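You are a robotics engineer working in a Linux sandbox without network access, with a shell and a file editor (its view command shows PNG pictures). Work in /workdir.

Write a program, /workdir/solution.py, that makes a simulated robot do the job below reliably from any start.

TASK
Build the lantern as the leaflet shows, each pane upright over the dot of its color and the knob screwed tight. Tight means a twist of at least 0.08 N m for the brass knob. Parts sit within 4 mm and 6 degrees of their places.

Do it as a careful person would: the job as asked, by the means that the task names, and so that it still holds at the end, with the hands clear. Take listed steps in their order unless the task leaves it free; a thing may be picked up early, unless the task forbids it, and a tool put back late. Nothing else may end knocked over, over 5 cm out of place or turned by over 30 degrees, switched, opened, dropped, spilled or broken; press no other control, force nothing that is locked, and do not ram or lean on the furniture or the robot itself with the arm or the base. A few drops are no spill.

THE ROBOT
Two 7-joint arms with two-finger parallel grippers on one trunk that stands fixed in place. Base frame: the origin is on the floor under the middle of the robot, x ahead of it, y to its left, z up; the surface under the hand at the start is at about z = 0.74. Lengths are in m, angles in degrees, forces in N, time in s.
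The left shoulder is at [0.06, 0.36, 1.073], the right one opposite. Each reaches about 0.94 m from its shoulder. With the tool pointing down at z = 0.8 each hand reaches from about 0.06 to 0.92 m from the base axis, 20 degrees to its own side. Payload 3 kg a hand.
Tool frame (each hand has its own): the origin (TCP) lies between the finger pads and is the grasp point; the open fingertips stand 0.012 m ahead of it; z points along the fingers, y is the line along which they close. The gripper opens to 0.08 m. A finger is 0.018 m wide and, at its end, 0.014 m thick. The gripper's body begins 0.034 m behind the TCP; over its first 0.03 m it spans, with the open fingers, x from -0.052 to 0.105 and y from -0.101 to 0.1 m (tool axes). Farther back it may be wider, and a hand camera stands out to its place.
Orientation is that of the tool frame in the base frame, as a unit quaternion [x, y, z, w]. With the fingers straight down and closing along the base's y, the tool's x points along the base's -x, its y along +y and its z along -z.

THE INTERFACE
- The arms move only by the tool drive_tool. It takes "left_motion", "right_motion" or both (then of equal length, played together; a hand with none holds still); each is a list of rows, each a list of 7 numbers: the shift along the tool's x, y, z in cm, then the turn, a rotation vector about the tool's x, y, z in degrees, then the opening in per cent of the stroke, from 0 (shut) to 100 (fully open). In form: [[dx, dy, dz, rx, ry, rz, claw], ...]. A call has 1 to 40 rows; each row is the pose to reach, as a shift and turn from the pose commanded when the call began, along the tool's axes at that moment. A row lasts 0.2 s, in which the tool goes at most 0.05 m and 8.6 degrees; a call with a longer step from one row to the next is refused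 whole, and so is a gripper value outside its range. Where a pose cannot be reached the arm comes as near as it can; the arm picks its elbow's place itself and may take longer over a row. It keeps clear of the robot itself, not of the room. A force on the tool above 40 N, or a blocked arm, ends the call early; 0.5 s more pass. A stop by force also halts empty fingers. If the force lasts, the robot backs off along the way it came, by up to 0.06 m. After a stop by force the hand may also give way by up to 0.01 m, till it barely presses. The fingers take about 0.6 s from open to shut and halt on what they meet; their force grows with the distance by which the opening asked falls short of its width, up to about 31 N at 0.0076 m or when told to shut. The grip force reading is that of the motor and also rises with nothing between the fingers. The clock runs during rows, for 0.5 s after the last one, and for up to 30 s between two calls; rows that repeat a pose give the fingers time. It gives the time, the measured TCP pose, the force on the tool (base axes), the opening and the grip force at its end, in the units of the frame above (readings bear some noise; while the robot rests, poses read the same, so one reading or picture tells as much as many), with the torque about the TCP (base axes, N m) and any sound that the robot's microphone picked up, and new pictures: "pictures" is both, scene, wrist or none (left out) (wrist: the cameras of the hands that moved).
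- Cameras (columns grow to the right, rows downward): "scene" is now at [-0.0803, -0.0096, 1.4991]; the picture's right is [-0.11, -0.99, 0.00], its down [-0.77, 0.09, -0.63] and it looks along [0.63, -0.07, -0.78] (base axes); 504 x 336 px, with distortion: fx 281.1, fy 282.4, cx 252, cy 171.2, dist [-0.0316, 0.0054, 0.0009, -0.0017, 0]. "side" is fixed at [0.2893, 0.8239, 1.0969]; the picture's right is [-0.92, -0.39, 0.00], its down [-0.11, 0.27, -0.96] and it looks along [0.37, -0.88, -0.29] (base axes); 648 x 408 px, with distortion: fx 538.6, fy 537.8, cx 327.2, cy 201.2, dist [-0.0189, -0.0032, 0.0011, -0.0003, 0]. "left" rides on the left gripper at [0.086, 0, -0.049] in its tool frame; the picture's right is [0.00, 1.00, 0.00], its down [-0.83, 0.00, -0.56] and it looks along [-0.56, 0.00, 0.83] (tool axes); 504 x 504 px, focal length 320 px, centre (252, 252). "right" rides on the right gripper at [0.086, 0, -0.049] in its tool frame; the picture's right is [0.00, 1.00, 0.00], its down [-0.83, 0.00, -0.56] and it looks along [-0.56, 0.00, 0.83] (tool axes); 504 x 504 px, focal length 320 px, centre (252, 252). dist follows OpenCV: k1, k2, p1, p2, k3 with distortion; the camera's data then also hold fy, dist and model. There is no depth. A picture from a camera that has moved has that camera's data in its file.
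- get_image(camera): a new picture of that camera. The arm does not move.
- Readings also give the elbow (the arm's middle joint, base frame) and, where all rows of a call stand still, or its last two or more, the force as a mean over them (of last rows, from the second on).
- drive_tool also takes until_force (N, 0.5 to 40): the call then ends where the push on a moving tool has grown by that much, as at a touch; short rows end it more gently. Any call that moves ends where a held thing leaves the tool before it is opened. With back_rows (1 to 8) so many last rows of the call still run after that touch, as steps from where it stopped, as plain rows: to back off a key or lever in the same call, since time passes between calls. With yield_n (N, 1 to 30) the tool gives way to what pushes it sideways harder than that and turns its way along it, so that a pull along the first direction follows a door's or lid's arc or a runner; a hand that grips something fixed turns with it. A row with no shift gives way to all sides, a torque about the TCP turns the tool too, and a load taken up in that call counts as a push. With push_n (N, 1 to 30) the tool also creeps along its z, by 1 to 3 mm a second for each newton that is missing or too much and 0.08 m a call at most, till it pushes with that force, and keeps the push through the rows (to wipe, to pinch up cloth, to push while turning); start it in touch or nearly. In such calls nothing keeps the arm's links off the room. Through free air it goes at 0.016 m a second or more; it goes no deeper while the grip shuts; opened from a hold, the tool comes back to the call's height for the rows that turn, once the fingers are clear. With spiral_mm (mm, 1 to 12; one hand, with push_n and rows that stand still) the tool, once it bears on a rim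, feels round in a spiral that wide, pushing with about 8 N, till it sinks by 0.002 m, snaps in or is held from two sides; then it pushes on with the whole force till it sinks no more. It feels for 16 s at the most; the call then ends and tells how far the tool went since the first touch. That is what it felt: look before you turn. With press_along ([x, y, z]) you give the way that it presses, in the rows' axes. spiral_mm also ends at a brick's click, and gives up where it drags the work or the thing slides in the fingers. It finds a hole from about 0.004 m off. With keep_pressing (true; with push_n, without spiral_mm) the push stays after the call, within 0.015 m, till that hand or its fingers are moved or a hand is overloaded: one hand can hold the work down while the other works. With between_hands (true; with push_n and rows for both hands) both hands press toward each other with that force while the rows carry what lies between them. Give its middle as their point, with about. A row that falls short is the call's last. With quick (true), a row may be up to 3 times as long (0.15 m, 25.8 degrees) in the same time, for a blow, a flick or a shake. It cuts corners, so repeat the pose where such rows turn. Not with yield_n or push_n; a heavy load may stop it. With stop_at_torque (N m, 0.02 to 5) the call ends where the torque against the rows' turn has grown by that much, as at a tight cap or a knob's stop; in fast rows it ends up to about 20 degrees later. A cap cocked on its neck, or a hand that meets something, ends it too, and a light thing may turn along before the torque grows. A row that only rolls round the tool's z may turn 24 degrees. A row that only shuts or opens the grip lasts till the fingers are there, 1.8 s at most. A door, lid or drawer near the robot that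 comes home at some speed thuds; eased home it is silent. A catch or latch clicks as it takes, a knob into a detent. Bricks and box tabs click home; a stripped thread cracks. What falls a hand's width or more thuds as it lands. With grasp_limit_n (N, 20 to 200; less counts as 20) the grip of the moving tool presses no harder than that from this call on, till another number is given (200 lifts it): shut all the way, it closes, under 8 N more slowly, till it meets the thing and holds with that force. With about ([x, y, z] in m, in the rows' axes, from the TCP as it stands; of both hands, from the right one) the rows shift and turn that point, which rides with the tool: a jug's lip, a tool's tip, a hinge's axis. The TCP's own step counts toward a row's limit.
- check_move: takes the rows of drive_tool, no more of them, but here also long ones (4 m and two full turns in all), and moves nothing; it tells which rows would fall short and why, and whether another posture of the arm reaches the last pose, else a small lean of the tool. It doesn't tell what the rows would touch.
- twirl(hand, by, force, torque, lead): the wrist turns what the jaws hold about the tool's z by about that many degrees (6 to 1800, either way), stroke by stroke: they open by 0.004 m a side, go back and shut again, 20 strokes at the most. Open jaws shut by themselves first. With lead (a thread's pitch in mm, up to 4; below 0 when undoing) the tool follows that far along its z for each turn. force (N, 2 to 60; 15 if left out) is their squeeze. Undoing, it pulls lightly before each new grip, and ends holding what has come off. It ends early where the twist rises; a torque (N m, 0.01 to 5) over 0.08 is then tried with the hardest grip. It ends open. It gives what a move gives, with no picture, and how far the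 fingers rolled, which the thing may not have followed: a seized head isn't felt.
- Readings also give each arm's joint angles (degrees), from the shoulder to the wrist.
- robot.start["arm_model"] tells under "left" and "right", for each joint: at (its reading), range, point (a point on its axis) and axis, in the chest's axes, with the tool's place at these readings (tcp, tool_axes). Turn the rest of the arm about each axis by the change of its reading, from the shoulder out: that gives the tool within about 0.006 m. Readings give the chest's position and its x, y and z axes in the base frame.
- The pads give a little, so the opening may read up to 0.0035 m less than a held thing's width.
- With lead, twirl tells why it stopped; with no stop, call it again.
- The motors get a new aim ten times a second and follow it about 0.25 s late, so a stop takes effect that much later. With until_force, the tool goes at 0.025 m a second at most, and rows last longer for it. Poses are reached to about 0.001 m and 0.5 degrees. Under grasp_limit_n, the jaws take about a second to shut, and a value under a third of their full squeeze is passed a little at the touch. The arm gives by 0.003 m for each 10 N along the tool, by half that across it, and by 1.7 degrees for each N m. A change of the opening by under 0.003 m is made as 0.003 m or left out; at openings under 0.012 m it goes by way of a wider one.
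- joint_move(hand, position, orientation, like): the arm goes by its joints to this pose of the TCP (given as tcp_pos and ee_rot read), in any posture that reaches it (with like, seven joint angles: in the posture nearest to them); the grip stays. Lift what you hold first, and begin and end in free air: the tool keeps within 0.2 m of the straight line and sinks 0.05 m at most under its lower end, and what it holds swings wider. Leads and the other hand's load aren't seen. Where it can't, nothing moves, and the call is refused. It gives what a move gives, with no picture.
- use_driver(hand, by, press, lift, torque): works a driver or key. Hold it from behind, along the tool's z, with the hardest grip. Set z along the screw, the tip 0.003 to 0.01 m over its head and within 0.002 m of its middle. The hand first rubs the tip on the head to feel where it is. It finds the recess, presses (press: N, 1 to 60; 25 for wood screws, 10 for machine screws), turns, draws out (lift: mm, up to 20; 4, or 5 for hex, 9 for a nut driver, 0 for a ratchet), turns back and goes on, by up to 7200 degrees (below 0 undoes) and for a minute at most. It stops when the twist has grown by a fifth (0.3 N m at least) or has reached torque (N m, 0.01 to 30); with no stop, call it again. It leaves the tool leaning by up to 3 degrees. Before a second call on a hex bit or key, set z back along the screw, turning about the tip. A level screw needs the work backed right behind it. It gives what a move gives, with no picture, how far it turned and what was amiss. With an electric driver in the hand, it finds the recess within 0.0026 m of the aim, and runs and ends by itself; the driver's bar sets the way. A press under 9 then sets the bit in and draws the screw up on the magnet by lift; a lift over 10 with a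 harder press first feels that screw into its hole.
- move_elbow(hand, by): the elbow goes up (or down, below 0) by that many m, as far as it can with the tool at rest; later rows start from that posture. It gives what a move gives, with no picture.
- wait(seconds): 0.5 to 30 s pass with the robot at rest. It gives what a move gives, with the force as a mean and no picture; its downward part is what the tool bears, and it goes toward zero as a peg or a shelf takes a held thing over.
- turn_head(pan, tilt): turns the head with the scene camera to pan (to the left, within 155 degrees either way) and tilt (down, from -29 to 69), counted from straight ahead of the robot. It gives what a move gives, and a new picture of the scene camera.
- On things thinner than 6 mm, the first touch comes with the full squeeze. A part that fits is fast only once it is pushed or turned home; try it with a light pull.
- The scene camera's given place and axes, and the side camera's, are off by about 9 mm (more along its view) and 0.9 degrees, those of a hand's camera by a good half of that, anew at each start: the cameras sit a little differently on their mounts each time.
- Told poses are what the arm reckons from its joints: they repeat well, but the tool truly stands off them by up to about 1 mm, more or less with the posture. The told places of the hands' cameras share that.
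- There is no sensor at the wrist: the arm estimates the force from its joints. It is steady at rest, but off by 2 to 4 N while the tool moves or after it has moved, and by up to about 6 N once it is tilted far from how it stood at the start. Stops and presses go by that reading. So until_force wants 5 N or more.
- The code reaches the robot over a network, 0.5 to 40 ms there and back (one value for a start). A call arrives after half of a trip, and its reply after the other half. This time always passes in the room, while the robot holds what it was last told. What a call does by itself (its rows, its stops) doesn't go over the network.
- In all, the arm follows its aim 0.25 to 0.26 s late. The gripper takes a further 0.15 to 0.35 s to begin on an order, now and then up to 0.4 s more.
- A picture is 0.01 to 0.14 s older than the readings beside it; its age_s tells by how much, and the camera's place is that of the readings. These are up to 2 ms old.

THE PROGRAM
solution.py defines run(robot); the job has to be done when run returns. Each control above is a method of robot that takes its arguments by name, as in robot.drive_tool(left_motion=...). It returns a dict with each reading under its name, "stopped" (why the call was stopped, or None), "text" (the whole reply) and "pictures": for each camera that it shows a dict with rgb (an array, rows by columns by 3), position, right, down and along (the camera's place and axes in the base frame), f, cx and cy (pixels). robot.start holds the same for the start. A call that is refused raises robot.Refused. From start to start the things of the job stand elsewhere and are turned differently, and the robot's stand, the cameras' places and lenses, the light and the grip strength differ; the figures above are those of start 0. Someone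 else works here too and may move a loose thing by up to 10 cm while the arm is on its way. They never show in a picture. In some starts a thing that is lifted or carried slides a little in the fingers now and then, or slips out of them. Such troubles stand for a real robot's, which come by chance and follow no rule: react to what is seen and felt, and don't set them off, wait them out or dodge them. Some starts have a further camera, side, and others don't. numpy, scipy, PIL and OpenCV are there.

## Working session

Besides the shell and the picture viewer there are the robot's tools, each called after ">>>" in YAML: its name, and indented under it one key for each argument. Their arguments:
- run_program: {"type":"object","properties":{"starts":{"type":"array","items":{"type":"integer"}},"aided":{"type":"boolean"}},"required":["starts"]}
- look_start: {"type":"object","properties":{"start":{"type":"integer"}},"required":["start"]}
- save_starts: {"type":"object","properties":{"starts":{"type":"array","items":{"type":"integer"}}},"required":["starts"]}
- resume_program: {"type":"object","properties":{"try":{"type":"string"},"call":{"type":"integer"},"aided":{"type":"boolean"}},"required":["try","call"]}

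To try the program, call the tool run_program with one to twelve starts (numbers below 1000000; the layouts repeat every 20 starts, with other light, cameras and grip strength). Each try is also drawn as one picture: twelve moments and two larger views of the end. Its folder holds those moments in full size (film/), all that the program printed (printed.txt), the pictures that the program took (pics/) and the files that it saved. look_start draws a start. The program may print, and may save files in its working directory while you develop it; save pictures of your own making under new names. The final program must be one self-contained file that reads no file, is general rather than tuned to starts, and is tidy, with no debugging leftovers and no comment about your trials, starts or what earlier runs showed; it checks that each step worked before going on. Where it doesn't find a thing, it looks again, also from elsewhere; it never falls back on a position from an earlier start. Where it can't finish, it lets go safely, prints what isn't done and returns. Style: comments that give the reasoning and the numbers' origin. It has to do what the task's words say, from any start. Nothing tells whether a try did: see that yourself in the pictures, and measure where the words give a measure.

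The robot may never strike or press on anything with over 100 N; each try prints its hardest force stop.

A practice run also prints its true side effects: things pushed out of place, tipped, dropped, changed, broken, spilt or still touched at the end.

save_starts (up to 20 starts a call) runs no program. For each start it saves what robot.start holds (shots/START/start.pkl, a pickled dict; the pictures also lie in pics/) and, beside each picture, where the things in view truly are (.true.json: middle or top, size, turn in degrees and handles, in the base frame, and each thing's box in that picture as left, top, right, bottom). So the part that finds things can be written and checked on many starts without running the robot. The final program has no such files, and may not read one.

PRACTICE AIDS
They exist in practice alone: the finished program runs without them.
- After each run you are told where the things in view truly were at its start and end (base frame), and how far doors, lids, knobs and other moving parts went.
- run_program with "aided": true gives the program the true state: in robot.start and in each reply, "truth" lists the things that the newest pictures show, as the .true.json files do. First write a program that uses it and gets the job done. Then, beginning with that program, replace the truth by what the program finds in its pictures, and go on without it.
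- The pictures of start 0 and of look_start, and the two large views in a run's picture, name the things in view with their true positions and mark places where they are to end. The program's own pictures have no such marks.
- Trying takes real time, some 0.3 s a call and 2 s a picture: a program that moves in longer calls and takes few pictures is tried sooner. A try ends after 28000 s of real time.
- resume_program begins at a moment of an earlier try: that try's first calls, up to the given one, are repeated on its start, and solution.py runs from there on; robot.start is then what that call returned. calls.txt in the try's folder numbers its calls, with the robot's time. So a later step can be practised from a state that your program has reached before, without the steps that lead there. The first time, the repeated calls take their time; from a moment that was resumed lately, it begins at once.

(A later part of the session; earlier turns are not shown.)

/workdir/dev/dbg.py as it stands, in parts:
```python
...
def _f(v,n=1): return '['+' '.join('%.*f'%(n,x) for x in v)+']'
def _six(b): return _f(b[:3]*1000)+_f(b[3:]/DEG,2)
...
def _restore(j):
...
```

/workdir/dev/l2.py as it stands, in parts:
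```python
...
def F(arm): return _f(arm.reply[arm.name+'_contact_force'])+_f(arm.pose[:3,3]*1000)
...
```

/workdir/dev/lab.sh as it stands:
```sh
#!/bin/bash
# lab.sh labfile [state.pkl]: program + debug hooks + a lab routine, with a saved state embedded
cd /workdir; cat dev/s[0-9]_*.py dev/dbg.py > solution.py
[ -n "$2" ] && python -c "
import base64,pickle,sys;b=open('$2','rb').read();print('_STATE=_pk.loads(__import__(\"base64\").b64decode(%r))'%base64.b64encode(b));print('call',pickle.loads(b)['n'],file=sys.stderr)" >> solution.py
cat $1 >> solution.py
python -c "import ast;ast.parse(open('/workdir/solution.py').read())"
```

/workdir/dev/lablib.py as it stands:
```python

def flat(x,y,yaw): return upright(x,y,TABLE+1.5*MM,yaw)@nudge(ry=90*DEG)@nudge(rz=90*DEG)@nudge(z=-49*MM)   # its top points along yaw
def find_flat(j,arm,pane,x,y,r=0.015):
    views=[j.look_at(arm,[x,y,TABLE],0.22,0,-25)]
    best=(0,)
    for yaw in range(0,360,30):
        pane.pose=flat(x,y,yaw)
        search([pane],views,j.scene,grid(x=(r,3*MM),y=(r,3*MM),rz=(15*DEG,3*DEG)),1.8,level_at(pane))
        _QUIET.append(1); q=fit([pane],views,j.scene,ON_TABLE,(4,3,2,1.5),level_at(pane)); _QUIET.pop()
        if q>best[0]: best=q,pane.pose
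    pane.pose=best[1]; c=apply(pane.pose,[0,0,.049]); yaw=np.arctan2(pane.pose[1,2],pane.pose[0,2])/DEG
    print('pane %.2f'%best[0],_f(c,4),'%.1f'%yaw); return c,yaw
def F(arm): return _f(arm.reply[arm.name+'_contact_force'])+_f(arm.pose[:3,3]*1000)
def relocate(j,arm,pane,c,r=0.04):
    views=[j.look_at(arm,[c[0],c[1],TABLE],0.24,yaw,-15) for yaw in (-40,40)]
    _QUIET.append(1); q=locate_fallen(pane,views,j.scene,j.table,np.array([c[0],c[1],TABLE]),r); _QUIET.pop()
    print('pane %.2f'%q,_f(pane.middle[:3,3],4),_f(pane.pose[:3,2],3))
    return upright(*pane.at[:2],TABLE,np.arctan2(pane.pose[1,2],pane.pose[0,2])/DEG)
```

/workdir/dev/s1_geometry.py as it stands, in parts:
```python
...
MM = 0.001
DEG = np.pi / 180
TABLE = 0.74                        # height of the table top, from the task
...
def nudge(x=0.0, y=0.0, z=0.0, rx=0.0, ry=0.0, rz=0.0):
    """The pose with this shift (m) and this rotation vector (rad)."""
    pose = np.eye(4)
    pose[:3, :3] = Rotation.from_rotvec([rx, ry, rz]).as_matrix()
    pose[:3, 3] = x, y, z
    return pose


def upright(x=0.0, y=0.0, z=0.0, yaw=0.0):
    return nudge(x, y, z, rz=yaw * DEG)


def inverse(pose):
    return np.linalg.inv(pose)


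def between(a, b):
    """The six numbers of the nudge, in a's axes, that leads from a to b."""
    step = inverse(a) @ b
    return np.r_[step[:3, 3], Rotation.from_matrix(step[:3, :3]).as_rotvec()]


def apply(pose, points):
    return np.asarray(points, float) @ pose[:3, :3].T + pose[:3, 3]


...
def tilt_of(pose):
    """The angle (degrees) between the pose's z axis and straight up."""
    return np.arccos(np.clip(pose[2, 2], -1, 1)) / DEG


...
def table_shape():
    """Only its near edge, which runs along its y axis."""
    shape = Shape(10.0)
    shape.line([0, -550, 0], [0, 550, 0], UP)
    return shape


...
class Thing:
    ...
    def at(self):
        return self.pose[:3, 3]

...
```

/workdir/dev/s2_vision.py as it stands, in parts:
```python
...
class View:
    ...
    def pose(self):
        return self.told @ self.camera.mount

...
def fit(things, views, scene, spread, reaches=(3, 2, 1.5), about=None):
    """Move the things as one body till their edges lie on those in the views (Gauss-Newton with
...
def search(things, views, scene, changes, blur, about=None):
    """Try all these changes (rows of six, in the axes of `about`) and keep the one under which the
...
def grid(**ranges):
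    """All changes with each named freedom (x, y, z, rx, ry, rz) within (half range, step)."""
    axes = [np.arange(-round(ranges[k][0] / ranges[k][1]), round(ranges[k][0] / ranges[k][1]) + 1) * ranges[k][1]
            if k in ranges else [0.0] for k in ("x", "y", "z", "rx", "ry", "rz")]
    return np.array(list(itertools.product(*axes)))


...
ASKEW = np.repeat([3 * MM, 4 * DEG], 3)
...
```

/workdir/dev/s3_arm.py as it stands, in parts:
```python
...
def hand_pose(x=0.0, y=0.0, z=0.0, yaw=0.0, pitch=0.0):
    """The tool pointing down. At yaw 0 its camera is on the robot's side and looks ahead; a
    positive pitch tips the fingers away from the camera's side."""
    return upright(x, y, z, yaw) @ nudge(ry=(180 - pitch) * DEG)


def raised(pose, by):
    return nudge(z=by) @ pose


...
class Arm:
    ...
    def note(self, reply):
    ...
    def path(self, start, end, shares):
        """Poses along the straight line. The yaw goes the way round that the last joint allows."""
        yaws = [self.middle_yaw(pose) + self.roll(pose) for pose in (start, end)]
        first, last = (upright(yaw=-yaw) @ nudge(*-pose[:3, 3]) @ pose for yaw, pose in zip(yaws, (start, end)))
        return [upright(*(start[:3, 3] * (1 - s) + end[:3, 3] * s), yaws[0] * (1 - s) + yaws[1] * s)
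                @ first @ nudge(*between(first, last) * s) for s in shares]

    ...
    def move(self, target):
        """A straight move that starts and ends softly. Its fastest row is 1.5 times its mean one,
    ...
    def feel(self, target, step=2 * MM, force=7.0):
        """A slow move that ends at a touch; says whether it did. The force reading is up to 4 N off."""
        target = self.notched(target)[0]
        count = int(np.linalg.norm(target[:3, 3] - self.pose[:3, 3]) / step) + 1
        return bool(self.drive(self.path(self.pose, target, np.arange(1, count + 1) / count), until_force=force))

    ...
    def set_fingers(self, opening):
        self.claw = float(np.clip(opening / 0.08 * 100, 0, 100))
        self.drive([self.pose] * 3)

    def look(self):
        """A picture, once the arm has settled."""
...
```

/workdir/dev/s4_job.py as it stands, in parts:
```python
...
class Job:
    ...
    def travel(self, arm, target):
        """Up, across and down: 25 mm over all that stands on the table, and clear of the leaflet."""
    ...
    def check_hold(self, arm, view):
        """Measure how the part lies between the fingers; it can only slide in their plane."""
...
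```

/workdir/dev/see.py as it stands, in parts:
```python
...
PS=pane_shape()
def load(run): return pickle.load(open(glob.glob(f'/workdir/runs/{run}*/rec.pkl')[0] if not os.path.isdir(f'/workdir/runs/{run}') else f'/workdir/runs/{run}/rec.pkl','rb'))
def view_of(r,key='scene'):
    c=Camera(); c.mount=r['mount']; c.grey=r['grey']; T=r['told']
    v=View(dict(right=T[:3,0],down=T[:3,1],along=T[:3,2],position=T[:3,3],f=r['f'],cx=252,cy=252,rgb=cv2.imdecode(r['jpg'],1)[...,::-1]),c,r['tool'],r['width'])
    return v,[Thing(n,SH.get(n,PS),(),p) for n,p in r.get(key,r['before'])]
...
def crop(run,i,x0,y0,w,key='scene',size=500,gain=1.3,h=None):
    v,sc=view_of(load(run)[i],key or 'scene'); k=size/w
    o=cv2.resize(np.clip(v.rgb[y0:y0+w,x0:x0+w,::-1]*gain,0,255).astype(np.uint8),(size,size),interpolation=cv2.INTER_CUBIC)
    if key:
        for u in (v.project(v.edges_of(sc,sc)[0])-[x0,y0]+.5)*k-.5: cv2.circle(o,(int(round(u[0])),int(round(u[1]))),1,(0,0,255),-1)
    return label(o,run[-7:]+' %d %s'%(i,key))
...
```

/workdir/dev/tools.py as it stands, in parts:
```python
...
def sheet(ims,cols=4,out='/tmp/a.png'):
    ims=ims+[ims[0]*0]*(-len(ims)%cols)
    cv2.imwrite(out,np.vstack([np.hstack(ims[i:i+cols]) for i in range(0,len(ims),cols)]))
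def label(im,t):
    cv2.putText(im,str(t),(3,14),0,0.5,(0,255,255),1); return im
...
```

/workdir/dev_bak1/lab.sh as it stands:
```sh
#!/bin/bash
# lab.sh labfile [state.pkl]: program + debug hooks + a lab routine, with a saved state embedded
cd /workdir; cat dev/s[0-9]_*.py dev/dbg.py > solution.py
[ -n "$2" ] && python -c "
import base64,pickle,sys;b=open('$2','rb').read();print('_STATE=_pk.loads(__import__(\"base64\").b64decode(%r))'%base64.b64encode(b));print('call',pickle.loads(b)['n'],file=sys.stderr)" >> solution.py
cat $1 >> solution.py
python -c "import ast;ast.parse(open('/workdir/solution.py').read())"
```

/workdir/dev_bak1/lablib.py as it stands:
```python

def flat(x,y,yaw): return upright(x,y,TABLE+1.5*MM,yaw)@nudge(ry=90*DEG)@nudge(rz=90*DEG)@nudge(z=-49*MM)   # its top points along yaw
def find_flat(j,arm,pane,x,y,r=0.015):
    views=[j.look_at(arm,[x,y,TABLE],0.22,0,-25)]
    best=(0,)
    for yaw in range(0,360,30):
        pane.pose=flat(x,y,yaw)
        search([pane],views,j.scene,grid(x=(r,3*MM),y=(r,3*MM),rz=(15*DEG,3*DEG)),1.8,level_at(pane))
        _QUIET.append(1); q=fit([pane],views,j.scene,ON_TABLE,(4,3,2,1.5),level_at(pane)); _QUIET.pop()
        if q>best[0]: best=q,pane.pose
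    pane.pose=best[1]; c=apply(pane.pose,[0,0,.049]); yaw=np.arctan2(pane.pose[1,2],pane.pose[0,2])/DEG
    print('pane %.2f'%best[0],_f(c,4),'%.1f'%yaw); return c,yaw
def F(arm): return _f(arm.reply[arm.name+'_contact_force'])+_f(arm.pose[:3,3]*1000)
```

>>> resume_program:
  try: "037_start13"
  call: 154

```text
start 13: the program ran to its end; ended at 328 s after 64 calls; force stops 0; side effects: none; picture: runs/039_start13/film.png
truly, at the start (base frame, m): lantern base middle [0.688, -0.024, 0.752], turned 1.0 degrees; brass cup middle [0.7, 0.108, 0.75], turned 12.0 degrees; battery tea light middle [0.468, -0.454, 0.763], turned 94.0 degrees; grooved post middle [0.751, 0.351, 0.807], turned -120.0 degrees; grooved post middle [0.726, 0.307, 0.807], turned 150.0 degrees; grooved post middle [0.701, 0.264, 0.807], turned -120.0 degrees; grooved post middle [0.676, 0.221, 0.807], turned 150.0 degrees; red heart pane middle [0.705, -0.218, 0.794], turned -88.0 degrees; yellow star pane middle [0.625, -0.22, 0.794], turned -88.0 degrees; green fir pane middle [0.745, -0.217, 0.794], turned -88.0 degrees; blue flower pane middle [0.665, -0.219, 0.794], turned -88.0 degrees; top frame middle [0.519, 0.313, 0.749], turned 131.0 degrees; copper roof middle [0.597, -0.411, 0.771], turned 125.0 degrees; brass knob middle [0.527, -0.027, 0.755], turned -152.0 degrees; post block middle [0.713, 0.286, 0.75], turned -120.0 degrees; pane block middle [0.685, -0.219, 0.749], turned -88.0 degrees
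truly, at the end (base frame, m): lantern base middle [0.688, -0.024, 0.752], turned 1.0 degrees; brass cup middle [0.7, 0.108, 0.75], turned 12.0 degrees; battery tea light middle [0.468, -0.454, 0.763], turned 94.0 degrees; grooved post middle [0.751, 0.351, 0.807], turned -120.0 degrees; grooved post middle [0.726, 0.307, 0.807], turned 150.0 degrees; grooved post middle [0.701, 0.264, 0.807], turned -120.0 degrees; grooved post middle [0.676, 0.221, 0.807], turned 150.0 degrees; red heart pane middle [0.705, -0.218, 0.794], turned -88.0 degrees; yellow star pane middle [0.441, -0.11, 0.741], turned 85.0 degrees; green fir pane middle [0.745, -0.217, 0.794], turned -88.0 degrees; blue flower pane middle [0.665, -0.219, 0.794], turned -88.0 degrees; top frame middle [0.519, 0.313, 0.749], turned 131.0 degrees; copper roof middle [0.597, -0.411, 0.771], turned 125.0 degrees; brass knob middle [0.527, -0.027, 0.755], turned -152.0 degrees; pane block middle [0.685, -0.219, 0.749], turned -88.0 degrees
35 False [-0.4 1.5 4.3][413.1 -106.8 764.1]
w 0.0 [0.1 -0.1 2.9][429.0 -108.9 816.9]
pane 0.99 [0.4395 -0.1101 0.7414] [-0.996 0.091 -0.002]
45 False [0.4 1.2 5.1][408.5 -106.6 768.7]
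w 0.0 [0.9 1.5 3.1][416.8 -108.0 807.0]
pane 0.99 [0.4400 -0.1103 0.7417] [-0.996 0.091 0.002]
```

```bash
cd /workdir; python - <<'E'
import sys; sys.argv=['x']; __name__='x'
exec(open('dev/see.py').read())
rec=load('039'); sheet([label(cv2.resize(cv2.imdecode(r['jpg'],1),(300,300)),i) for i,r in enumerate(rec)],5)
E
```

```text
(no output)
```

View /tmp/a.png

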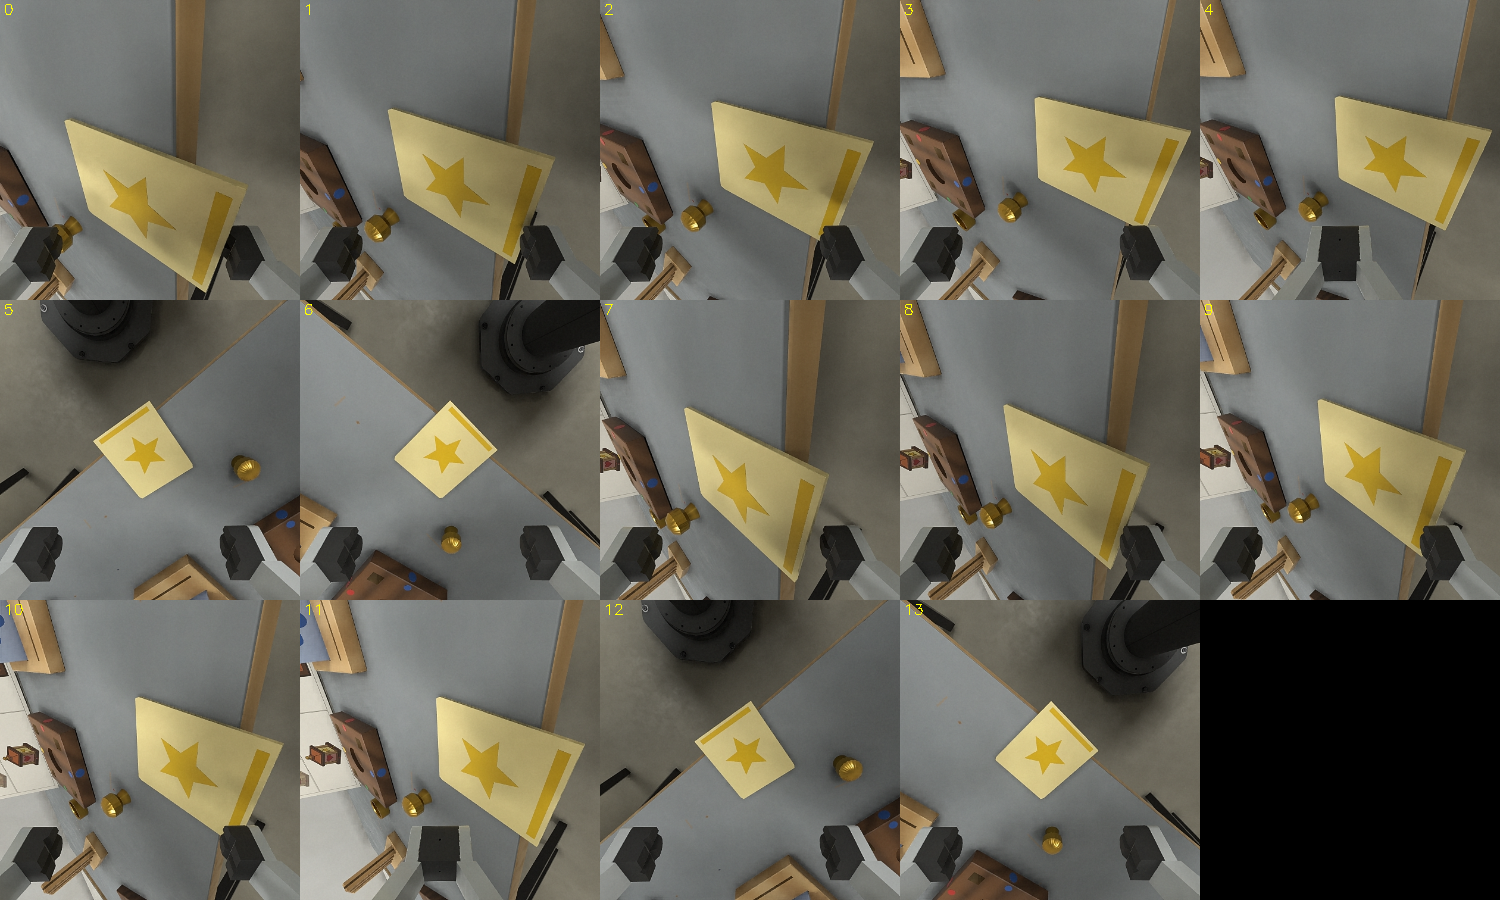

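```bash
cd /workdir; python - <<'E'
import sys; sys.argv=['x']; __name__='x'
exec(open('dev/see.py').read())
rec=load('039'); ims=[]
for i in (0,1,2,7,8,9,10):
    v,sc=view_of(rec[i]); foot=upright(.4325+.049 if i<5 else .4395+.049,-.1145,TABLE+.0015,-5.3)
    best=(0,)
    for a in range(0,40,3):
        p=Thing('p',PS,['yellow'],foot@nudge(ry=(a-90)*DEG)@nudge(rz=90*DEG))
        search([p],[v],[],grid(x=(.004,.002),y=(.004,.002),z=(.008,.002)),1.5)
        q=fit([p],[v],[],ASKEW,(4,3,2,1.5),p.middle)
        if q>best[0]: best=q,p.pose
    p.pose=best[1]; edge=apply(p.pose,[0,0,.098])
    print(i,'%.2f'%best[0],'tip %.1f'%(90-tilt_of(p.pose)),'edge',edge*1000,'in tool',apply(inverse(rec[i]['tool']),edge)*1000)
    ims.append(crop('039',i,300,270,200,None,400))
sheet(ims,4)
E
```

```text
0 0.81 tip 0.1 edge [ 383.76 -104.67  741.5 ] in tool [ 0.64 36.61  1.48]
1 0.95 tip 0.1 edge [ 390.81 -105.97  741.66] in tool [ 0.83 46.04 16.92]
2 0.93 tip 0.0 edge [ 390.76 -105.92  741.48] in tool [ 1.45 59.27 28.25]
7 0.88 tip 0.2 edge [ 390.89 -106.14  741.65] in tool [ 1.15 31.58  6.85]
8 0.93 tip 0.2 edge [ 391.37 -106.08  741.68] in tool [ 0.17 42.71 14.03]
9 0.91 tip 0.1 edge [ 391.57 -105.92  741.52] in tool [ 0.93 52.48 21.64]
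10 0.83 tip 0.0 edge [ 391.51 -105.79  741.6 ] in tool [ 0.22 64.26 28.52]
```

View /tmp/a.png

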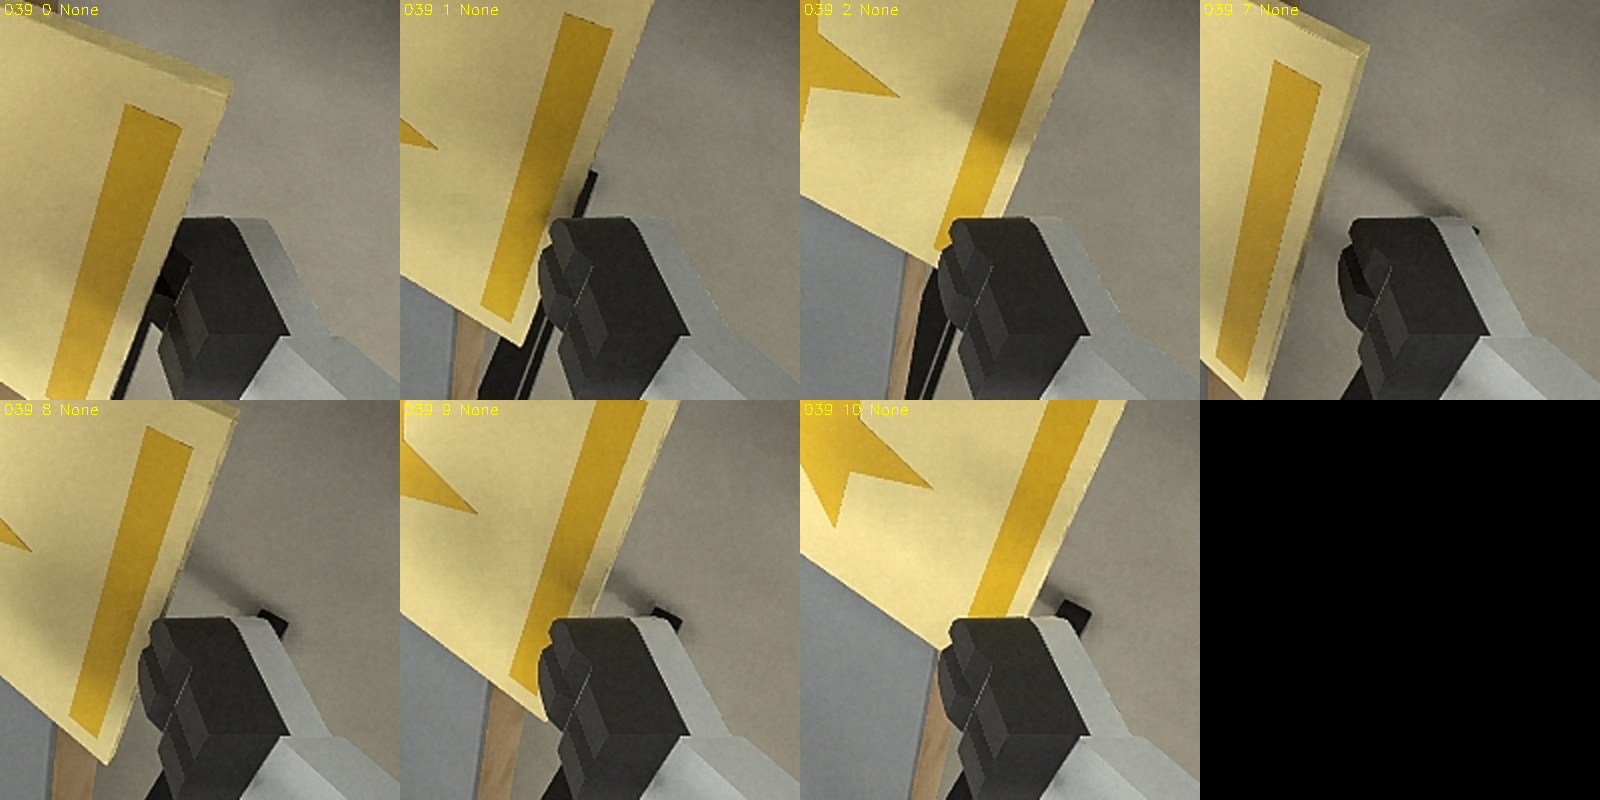

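```bash
cd /workdir; cat >> dev/lablib.py <<'E'
def in_hand(j,arm,pane,foot):
    v=arm.look(); best=(0,); _QUIET.append(1)
    for a in range(0,66,4):
        pane.pose=foot@nudge(ry=(a-90)*DEG)@nudge(rz=90*DEG)
        search([pane],[v],[],grid(x=(.004,.002),y=(.006,.002),z=(.012,.002)),1.5)
        q=fit([pane],[v],[],ASKEW,(4,3,2,1.5),pane.middle)
        if q>best[0]: best=q,pane.pose
    pane.pose=best[1]; _QUIET.pop()
    print('  q %.2f tip %.0f'%(best[0],90-tilt_of(pane.pose)),'edge in tool',_f(apply(inverse(arm.pose),apply(pane.pose,[0,0,.098]))*1000),'w',arm.width,_f(arm.reply['right_contact_force']))
E
cat > /tmp/l.py <<'E'
def _LAB(robot):
    j=Job(robot); _restore(j); arm=j.right; j.table=Thing('table',table_shape(),pose=upright(.409,0,TABLE))
    pane=[p for p in j.panes if p not in j.scene][0]
    phi=np.arctan2(-pane.pose[1,2],-pane.pose[0,2])/DEG
    foot=upright(*pane.at[:2],TABLE+.0015,phi)
    t=45
    H=foot@nudge(-.098)@nudge(ry=-t*DEG)@nudge(0.037,0,-0.005)@hand_pose(yaw=90)
    G=foot@nudge(ry=-t*DEG)@hand_pose(0.038,0,.092,yaw=90)
    arm.set_fingers(.08); j.travel(arm,H@nudge(z=-.03)); print(t,arm.feel(H,2*MM,7),F(arm)); in_hand(j,arm,pane,foot)
    for s in (.15,.4,.7,1):
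        arm.feel(arm.path(H,G,[s])[0],3*MM,9); in_hand(j,arm,pane,foot)
E
cat dev/lablib.py /tmp/l.py > dev/l2.py; dev/lab.sh dev/l2.py runs/037_start13/state_c.pkl
```

```text
call 154
```

>>> resume_program:
  try: "037_start13"
  call: 154

```text
start 13: the program ran to its end; ended at 267 s after 19 calls; force stops 0; side effects: none; picture: runs/040_start13/film.png
truly, at the start (base frame, m): lantern base middle [0.688, -0.024, 0.752], turned 1.0 degrees; brass cup middle [0.7, 0.108, 0.75], turned 12.0 degrees; battery tea light middle [0.468, -0.454, 0.763], turned 94.0 degrees; grooved post middle [0.751, 0.351, 0.807], turned -120.0 degrees; grooved post middle [0.726, 0.307, 0.807], turned 150.0 degrees; grooved post middle [0.701, 0.264, 0.807], turned -120.0 degrees; grooved post middle [0.676, 0.221, 0.807], turned 150.0 degrees; red heart pane middle [0.705, -0.218, 0.794], turned -88.0 degrees; yellow star pane middle [0.625, -0.22, 0.794], turned -88.0 degrees; green fir pane middle [0.745, -0.217, 0.794], turned -88.0 degrees; blue flower pane middle [0.665, -0.219, 0.794], turned -88.0 degrees; top frame middle [0.519, 0.313, 0.749], turned 131.0 degrees; copper roof middle [0.597, -0.411, 0.771], turned 125.0 degrees; brass knob middle [0.527, -0.027, 0.755], turned -152.0 degrees; post block middle [0.713, 0.286, 0.75], turned -120.0 degrees; pane block middle [0.685, -0.219, 0.749], turned -88.0 degrees
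truly, at the end (base frame, m): lantern base middle [0.688, -0.024, 0.752], turned 1.0 degrees; brass cup middle [0.7, 0.108, 0.75], turned 12.0 degrees; battery tea light middle [0.468, -0.454, 0.763], turned 94.0 degrees; grooved post middle [0.751, 0.351, 0.807], turned -120.0 degrees; grooved post middle [0.726, 0.307, 0.807], turned 150.0 degrees; grooved post middle [0.701, 0.264, 0.807], turned -120.0 degrees; grooved post middle [0.676, 0.221, 0.807], turned 150.0 degrees; red heart pane middle [0.705, -0.218, 0.794], turned -88.0 degrees; yellow star pane middle [0.467, -0.111, 0.741], turned 85.0 degrees; green fir pane middle [0.745, -0.217, 0.794], turned -88.0 degrees; blue flower pane middle [0.665, -0.219, 0.794], turned -88.0 degrees; top frame middle [0.519, 0.313, 0.749], turned 131.0 degrees; copper roof middle [0.597, -0.411, 0.771], turned 125.0 degrees; brass knob middle [0.527, -0.027, 0.755], turned -152.0 degrees; pane block middle [0.685, -0.219, 0.749], turned -88.0 degrees
45 False [-0.8 1.0 4.0][413.5 -106.4 763.8]
  q 0.81 tip 0 edge in tool [1.4 36.5 -5.4] w 0.08 [-0.9 1.1 4.0]
  q 0.94 tip 4 edge in tool [0.4 39.1 -2.1] w 0.08 [0.7 0.0 2.1]
  q 0.95 tip 13 edge in tool [0.7 38.7 0.8] w 0.08 [1.2 -0.5 1.9]
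  q 0.47 tip 24 edge in tool [-0.3 41.6 0.4] w 0.08 [0.5 0.3 2.8]
  q 0.40 tip -0 edge in tool [-1.5 99.2 31.7] w 0.08 [0.8 0.7 2.3]
```

```bash
cd /workdir; cat > /tmp/l.py <<'E'
def _LAB(robot):
    j=Job(robot); _restore(j); arm=j.right; j.table=Thing('table',table_shape(),pose=upright(.409,0,TABLE))
    pane=[p for p in j.panes if p not in j.scene][0]
    phi=np.arctan2(-pane.pose[1,2],-pane.pose[0,2])/DEG
    foot=upright(*pane.at[:2],TABLE+.0015,phi)
    t=35; deep=5*MM; gap=(12*MM+deep)/np.tan(t*DEG)+3*MM/np.sin(t*DEG)+4*MM; print(gap)
    H=foot@nudge(-.098)@nudge(ry=-t*DEG)@nudge(gap/2-2*MM,0,-deep)@hand_pose(yaw=90)
    G=foot@nudge(ry=-t*DEG)@hand_pose(0.0,0,.092,yaw=90)
    arm.set_fingers(gap); j.travel(arm,H@nudge(z=-.03)); print(t,arm.feel(H,2*MM,7),F(arm)); in_hand(j,arm,pane,foot)
    arm.set_fingers(0); in_hand(j,arm,pane,foot)
    for s in (.15,.4,.7,1):
        arm.move(arm.path(H,G,[s])[0]); in_hand(j,arm,pane,foot)
E
cat dev/lablib.py /tmp/l.py > dev/l2.py; dev/lab.sh dev/l2.py runs/037_start13/state_c.pkl
```

```text
call 154
```

>>> resume_program:
  try: "037_start13"
  call: 154

```text
start 13: the program ran to its end; ended at 266 s after 22 calls; force stops 0; side effects: lantern star is still touched; picture: runs/041_start13/film.png
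truly, at the start (base frame, m): lantern base middle [0.688, -0.024, 0.752], turned 1.0 degrees; brass cup middle [0.7, 0.108, 0.75], turned 12.0 degrees; battery tea light middle [0.468, -0.454, 0.763], turned 94.0 degrees; grooved post middle [0.751, 0.351, 0.807], turned -120.0 degrees; grooved post middle [0.726, 0.307, 0.807], turned 150.0 degrees; grooved post middle [0.701, 0.264, 0.807], turned -120.0 degrees; grooved post middle [0.676, 0.221, 0.807], turned 150.0 degrees; red heart pane middle [0.705, -0.218, 0.794], turned -88.0 degrees; yellow star pane middle [0.625, -0.22, 0.794], turned -88.0 degrees; green fir pane middle [0.745, -0.217, 0.794], turned -88.0 degrees; blue flower pane middle [0.665, -0.219, 0.794], turned -88.0 degrees; top frame middle [0.519, 0.313, 0.749], turned 131.0 degrees; copper roof middle [0.597, -0.411, 0.771], turned 125.0 degrees; brass knob middle [0.527, -0.027, 0.755], turned -152.0 degrees; post block middle [0.713, 0.286, 0.75], turned -120.0 degrees; pane block middle [0.685, -0.219, 0.749], turned -88.0 degrees
truly, at the end (base frame, m): lantern base middle [0.688, -0.024, 0.752], turned 1.0 degrees; brass cup middle [0.7, 0.108, 0.75], turned 12.0 degrees; battery tea light middle [0.468, -0.454, 0.763], turned 94.0 degrees; grooved post middle [0.751, 0.351, 0.807], turned -120.0 degrees; grooved post middle [0.726, 0.307, 0.807], turned 150.0 degrees; grooved post middle [0.701, 0.264, 0.807], turned -120.0 degrees; grooved post middle [0.676, 0.221, 0.807], turned 150.0 degrees; red heart pane middle [0.705, -0.218, 0.794], turned -88.0 degrees; yellow star pane middle [0.455, -0.113, 0.78], turned 84.0 degrees; green fir pane middle [0.745, -0.217, 0.794], turned -88.0 degrees; blue flower pane middle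 [0.665, -0.219, 0.794], turned -88.0 degrees; top frame middle [0.519, 0.313, 0.749], turned 131.0 degrees; copper roof middle [0.597, -0.411, 0.771], turned 125.0 degrees; brass knob middle [0.527, -0.027, 0.755], turned -152.0 degrees; pane block middle [0.685, -0.219, 0.749], turned -88.0 degrees
0.03350885650147925
35 False [-0.4 1.1 3.7][398.7 -105.7 745.8]
  q 0.86 tip 0 edge in tool [0.5 14.6 -5.4] w 0.0338 [-0.3 1.0 3.7]
  q 0.63 tip 3 edge in tool [-1.3 11.5 -3.9] w 0.0232 [-0.5 1.3 8.2]
  q 0.66 tip 8 edge in tool [1.2 7.5 -3.2] w 0.0199 [-0.6 0.5 6.6]
  q 0.64 tip 20 edge in tool [3.0 9.7 -10.9] w 0.0133 [-0.3 0.7 7.6]
  q 0.86 tip 35 edge in tool [-0.2 3.0 -4.0] w 0.0079 [1.2 1.8 6.2]
  q 0.56 tip 56 edge in tool [-5.5 -5.1 5.8] w 0.0025 [0.7 0.2 4.6]
```

```bash
cd /workdir; sed -i 's/t=35; deep/t=22; deep/' /tmp/l.py; cat >> /tmp/l.py <<'E'
    arm.move(raised(arm.pose,.02)); arm.move(hand_pose(*arm.pose[:3,3]+[0,0,.03],yaw=90))
    arm.held=pane; arm.hold=inverse(hand_pose(0,0,.092,yaw=90)); arm.note(arm.reply)
    print(j.check_hold(arm,arm.look()),_six(between(np.eye(4),hand_pose(0,0,.092,yaw=90)@arm.hold)))
E
cat dev/lablib.py /tmp/l.py > dev/l2.py; dev/lab.sh dev/l2.py runs/037_start13/state_c.pkl
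```

```text
call 154
```

>>> resume_program:
  try: "037_start13"
  call: 154

```text
start 13: the program ran to its end; ended at 274 s after 26 calls; force stops 0; side effects: lantern star is still touched; picture: runs/042_start13/film.png
truly, at the start (base frame, m): lantern base middle [0.688, -0.024, 0.752], turned 1.0 degrees; brass cup middle [0.7, 0.108, 0.75], turned 12.0 degrees; battery tea light middle [0.468, -0.454, 0.763], turned 94.0 degrees; grooved post middle [0.751, 0.351, 0.807], turned -120.0 degrees; grooved post middle [0.726, 0.307, 0.807], turned 150.0 degrees; grooved post middle [0.701, 0.264, 0.807], turned -120.0 degrees; grooved post middle [0.676, 0.221, 0.807], turned 150.0 degrees; red heart pane middle [0.705, -0.218, 0.794], turned -88.0 degrees; yellow star pane middle [0.625, -0.22, 0.794], turned -88.0 degrees; green fir pane middle [0.745, -0.217, 0.794], turned -88.0 degrees; blue flower pane middle [0.665, -0.219, 0.794], turned -88.0 degrees; top frame middle [0.519, 0.313, 0.749], turned 131.0 degrees; copper roof middle [0.597, -0.411, 0.771], turned 125.0 degrees; brass knob middle [0.527, -0.027, 0.755], turned -152.0 degrees; post block middle [0.713, 0.286, 0.75], turned -120.0 degrees; pane block middle [0.685, -0.219, 0.749], turned -88.0 degrees
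truly, at the end (base frame, m): lantern base middle [0.688, -0.024, 0.752], turned 1.0 degrees; brass cup middle [0.7, 0.108, 0.75], turned 12.0 degrees; battery tea light middle [0.468, -0.454, 0.763], turned 94.0 degrees; grooved post middle [0.751, 0.351, 0.807], turned -120.0 degrees; grooved post middle [0.726, 0.307, 0.807], turned 150.0 degrees; grooved post middle [0.701, 0.264, 0.807], turned -120.0 degrees; grooved post middle [0.676, 0.221, 0.807], turned 150.0 degrees; red heart pane middle [0.705, -0.218, 0.794], turned -88.0 degrees; yellow star pane middle [0.449, -0.11, 0.827], turned 90.0 degrees; green fir pane middle [0.745, -0.217, 0.794], turned -88.0 degrees; blue flower pane middle [0.665, -0.219, 0.794], turned -88.0 degrees; top frame middle [0.519, 0.313, 0.749], turned 131.0 degrees; copper roof middle [0.597, -0.411, 0.771], turned 125.0 degrees; brass knob middle [0.527, -0.027, 0.755], turned -152.0 degrees; pane block middle [0.685, -0.219, 0.749], turned -88.0 degrees
0.05408487799573908
22 False [-0.4 0.7 2.7][409.7 -106.6 746.6]
  q 1.00 tip 36 edge in tool [-1.5 -12.7 -56.4] w 0.054 [-0.5 0.7 2.8]
  q 0.78 tip 52 edge in tool [0.7 -37.8 -69.0] w 0.0315 [-0.7 1.0 10.0]
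  q 0.48 tip 3 edge in tool [3.0 21.6 -0.8] w 0.0256 [-2.1 1.3 7.8]
  q 0.44 tip 55 edge in tool [-4.4 -14.2 -40.3] w 0.0169 [-0.9 -0.2 5.5]
  q 0.43 tip 48 edge in tool [-2.3 5.6 -10.7] w 0.0092 [-0.9 -0.6 6.5]
  q 0.42 tip 64 edge in tool [3.4 2.2 -14.5] w 0.0032 [2.5 -0.3 5.6]
0.1682186641723211 [-0.6 -0.5 -0.0][-0.22 -0.46 1.08]
#6 slide yellow pane 0.17 [0.2 0.0] 0.2
```

```bash
cd /workdir; cat > dev/raw.py <<'E'
import sys; a=sys.argv[1:]; __name__='x'
exec(open('/workdir/dev/see.py').read())
rec=load(a[0]); idx=[int(i) for i in a[3:]] or range(len(rec))
sheet([label(cv2.resize(cv2.imdecode(rec[i]['jpg'],1),(int(a[2]),)*2,interpolation=cv2.INTER_AREA),i) for i in idx],int(a[1]))
E
python dev/raw.py 042 4 340
```

```text
(no output)
```

View /tmp/a.png

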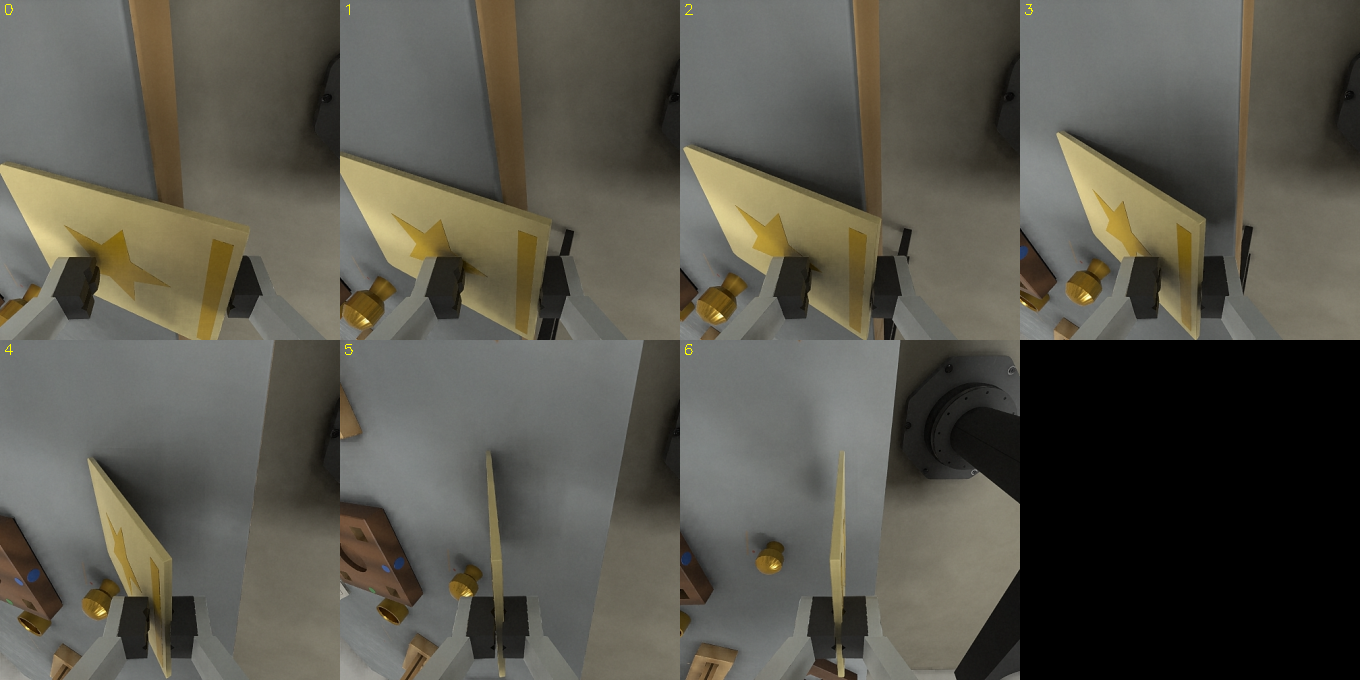

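```bash
cd /workdir; cat >> dev/lablib.py <<'E'
def true_hold(j,arm,pane,grip):
    v=arm.look(); best=(0,); _QUIET.append(1)
    for rx in range(-8,9,2):
      for z in (-10,0,10):
        pane.pose=arm.pose@nudge(z=z*MM,rx=rx*DEG)@inverse(grip)
        search([pane],[v],[],grid(x=(.004,.002),y=(.002,.0005),z=(.006,.002),ry=(6*DEG,2*DEG)),1.2,arm.pose)
        q=fit([pane],[v],[],ASKEW,(4,3,2,1.5),arm.pose)
        if q>best[0]: best=q,pane.pose
    pane.pose=best[1]; _QUIET.pop(); print('hold %.2f'%best[0],_six(between(np.eye(4),inverse(arm.pose)@pane.pose@grip)),arm.width)
E
cat > /tmp/l.py <<'E'
def _LAB(robot):
    j=Job(robot); _restore(j); arm=j.right; j.table=Thing('table',table_shape(),pose=upright(.409,0,TABLE))
    pane=[p for p in j.panes if p not in j.scene][0]
    phi=np.arctan2(-pane.pose[1,2],-pane.pose[0,2])/DEG
    foot=upright(*pane.at[:2],TABLE+.0015,phi)
    t=22; deep=11*MM; gap=(12*MM+deep)/np.tan(t*DEG)+3*MM/np.sin(t*DEG)+4*MM; print(gap)
    H=foot@nudge(-.098)@nudge(ry=-t*DEG)@nudge(gap/2-2*MM,0,-deep)@hand_pose(yaw=90)
    G=foot@nudge(ry=-t*DEG)@hand_pose(0.0,0,.092,yaw=90)
    arm.set_fingers(gap); j.travel(arm,H@nudge(z=-.03)); print(t,arm.feel(H,2*MM,7),F(arm)); arm.look()
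    arm.set_fingers(0); arm.look(); print(arm.width,F(arm))
    for s in (.15,.4,.7,1):
        arm.move(arm.path(H,G,[s])[0]); arm.look(); print(arm.width,F(arm))
    arm.move(raised(arm.pose,.02)); arm.move(hand_pose(*arm.pose[:3,3]+[0,0,.03],yaw=90)); print(F(arm))
    true_hold(j,arm,pane,hand_pose(0,0,.092))
E
cat dev/lablib.py /tmp/l.py > dev/l2.py; dev/lab.sh dev/l2.py runs/037_start13/state_c.pkl
```

```text
call 154
```

>>> resume_program:
  try: "037_start13"
  call: 154

```text
start 13: the program ran to its end; ended at 273 s after 26 calls; force stops 0; side effects: lantern star is still touched; picture: runs/043_start13/film.png
truly, at the start (base frame, m): lantern base middle [0.688, -0.024, 0.752], turned 1.0 degrees; brass cup middle [0.7, 0.108, 0.75], turned 12.0 degrees; battery tea light middle [0.468, -0.454, 0.763], turned 94.0 degrees; grooved post middle [0.751, 0.351, 0.807], turned -120.0 degrees; grooved post middle [0.726, 0.307, 0.807], turned 150.0 degrees; grooved post middle [0.701, 0.264, 0.807], turned -120.0 degrees; grooved post middle [0.676, 0.221, 0.807], turned 150.0 degrees; red heart pane middle [0.705, -0.218, 0.794], turned -88.0 degrees; yellow star pane middle [0.625, -0.22, 0.794], turned -88.0 degrees; green fir pane middle [0.745, -0.217, 0.794], turned -88.0 degrees; blue flower pane middle [0.665, -0.219, 0.794], turned -88.0 degrees; top frame middle [0.519, 0.313, 0.749], turned 131.0 degrees; copper roof middle [0.597, -0.411, 0.771], turned 125.0 degrees; brass knob middle [0.527, -0.027, 0.755], turned -152.0 degrees; post block middle [0.713, 0.286, 0.75], turned -120.0 degrees; pane block middle [0.685, -0.219, 0.749], turned -88.0 degrees
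truly, at the end (base frame, m): lantern base middle [0.688, -0.024, 0.752], turned 1.0 degrees; brass cup middle [0.7, 0.108, 0.75], turned 12.0 degrees; battery tea light middle [0.468, -0.454, 0.763], turned 94.0 degrees; grooved post middle [0.751, 0.351, 0.807], turned -120.0 degrees; grooved post middle [0.726, 0.307, 0.807], turned 150.0 degrees; grooved post middle [0.701, 0.264, 0.807], turned -120.0 degrees; grooved post middle [0.676, 0.221, 0.807], turned 150.0 degrees; red heart pane middle [0.705, -0.218, 0.794], turned -88.0 degrees; yellow star pane middle [0.458, -0.111, 0.865], turned 90.0 degrees; green fir pane middle [0.745, -0.217, 0.794], turned -88.0 degrees; blue flower pane middle [0.665, -0.219, 0.794], turned -88.0 degrees; top frame middle [0.519, 0.313, 0.749], turned 131.0 degrees; copper roof middle [0.597, -0.411, 0.771], turned 125.0 degrees; brass knob middle [0.527, -0.027, 0.755], turned -152.0 degrees; pane block middle [0.685, -0.219, 0.749], turned -88.0 degrees
0.06893539911623685
22 False [-0.9 1.4 4.8][418.8 -108.0 743.3]
0.0393 [-0.2 -0.3 16.1][419.8 -106.2 749.8]
0.0362 [-2.7 0.9 11.0][420.9 -106.8 754.0]
0.0219 [-0.3 -0.3 2.1][429.8 -111.9 772.0]
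0.0219 [-0.8 -1.1 1.3][437.6 -109.4 802.0]
0.0217 [-0.3 2.5 -0.3][446.5 -111.2 826.9]
[1.9 0.1 -0.4][447.3 -110.8 877.3]
hold 0.18 [-3.6 -2.0 3.7][6.06 4.29 -0.08] 0.0217
```

```bash
cd /workdir; python dev/raw.py 043 4 340
```

```text
(no output)
```

View /tmp/a.png

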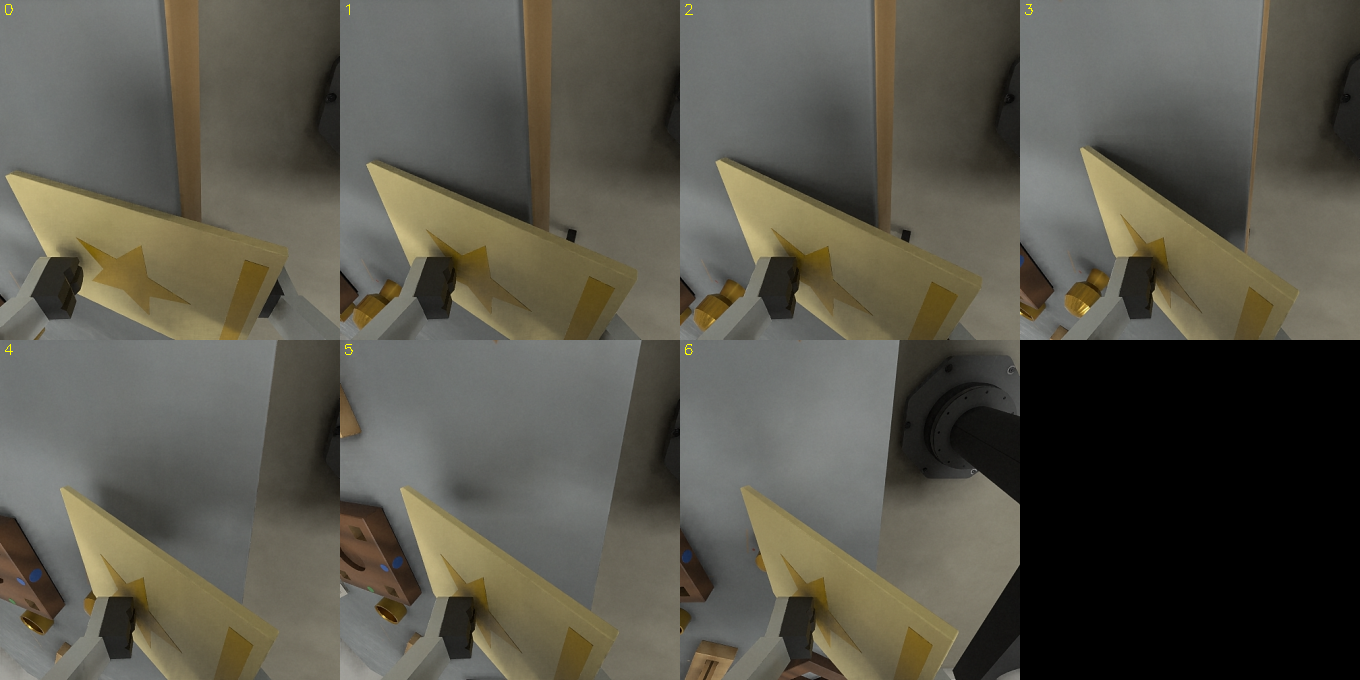

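```bash
cd /workdir; cp -r dev dev_bak2; grep -h "EVENT moved" runs/02[67]*/log.txt | cut -c1-80; grep -h "EVENT slide" runs/02[67]*/log.txt | cut -c1-80 | head -40; grep -h "EVENT LOWER" runs/02[67]*/log.txt | cut -c1-80 | head -30; grep -h "twirl" runs/026_start[12]/log.txt | cut -c1-200; python -c "import scipy;print(scipy.__version__)"
```

```text
 570.6 #84 EVENT moved roof 81
 649.8 #99 EVENT moved knob 2
  97.8 #14 EVENT moved cup 92
 708.7 #110 EVENT moved knob 96
 154.6 #23 EVENT moved tea light 79
 683.6 #103 EVENT moved knob 87
 101.0 #14 EVENT moved cup 58
 560.5 #81 EVENT slide top frame 0.47 [0.1 0.6] 0.1
 139.3 #20 EVENT slide cup 0.86 [1.1 -0.2] -9.1
 177.7 #30 EVENT slide cup 0.93 [0.1 -0.3] -3.2
 468.0 #77 EVENT slide blue pane 0.89 [-2.1 1.9] -1.6
 736.6 #116 EVENT slide knob 0.85 [-2.3 1.6] 0.7
 381.9 #56 EVENT slide green pane 0.78 [1.6 2.0] -0.6
 384.4 #57 EVENT slide green pane 0.88 [-2.2 3.2] 0.9
 458.2 #69 EVENT slide red pane 0.87 [1.8 2.3] -0.7
 120.8 #16 EVENT LOWER cup short 4.7
 683.6 #104 EVENT LOWER knob short 11.2
 682.6 #104 EVENT LOWER knob short 9.9
 121.4 #16 EVENT LOWER cup short 5.1
 118.9 #16 EVENT LOWER cup short 4.3
 133.2 #19 EVENT LOWER cup short 4.5
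 157.2 #26 EVENT LOWER cup short 5.0
 171.5 #29 EVENT LOWER cup short 4.9
 187.7 #32 EVENT LOWER cup short 2.4
 543.2 #87 EVENT LOWER blue pane short 108.5
 447.6 #72 EVENT LOWER blue pane short 108.2
 460.8 #75 EVENT LOWER blue pane short 108.4
 110.1 #16 EVENT LOWER cup short 4.4
 110.7 #16 EVENT LOWER cup short 4.4
 117.8 #16 EVENT LOWER cup short 4.5
 452.9 #68 EVENT LOWER red pane short 4.5
 477.5 #72 EVENT LOWER red pane short 2.5
 122.1 #17 EVENT LOWER cup short 4.8
 138.6 #21 EVENT LOWER cup short 5.1
 112.6 #16 EVENT LOWER cup short 4.1
 126.9 #19 EVENT LOWER cup short 4.9
 709.4 #98  twirl 1050.0 7 None [632.9 13.7 950.3]
 768.8 #98  twirl 900.0 6 None [632.3 13.8 950.0]
 801.8 #98  twirl 209.0 4 the twist at the wrist rose to the torque asked for [631.8 13.4 949.9]
 813.4 #98  twirl 2.0 2 the twist at the wrist rose to the torque asked for [632.0 14.2 950.1]
 734.7 #99  twirl 1040.0 7 None [459.5 -8.3 954.5]
 798.8 #99  twirl 900.0 6 None [457.9 -7.9 953.4]
 834.0 #99  twirl 209.0 4 the twist at the wrist rose to the torque asked for [457.0 -8.0 954.0]
 846.8 #99  twirl 2.0 2 the twist at the wrist rose to the torque asked for [457.1 -8.2 954.2]
1.16.1
```

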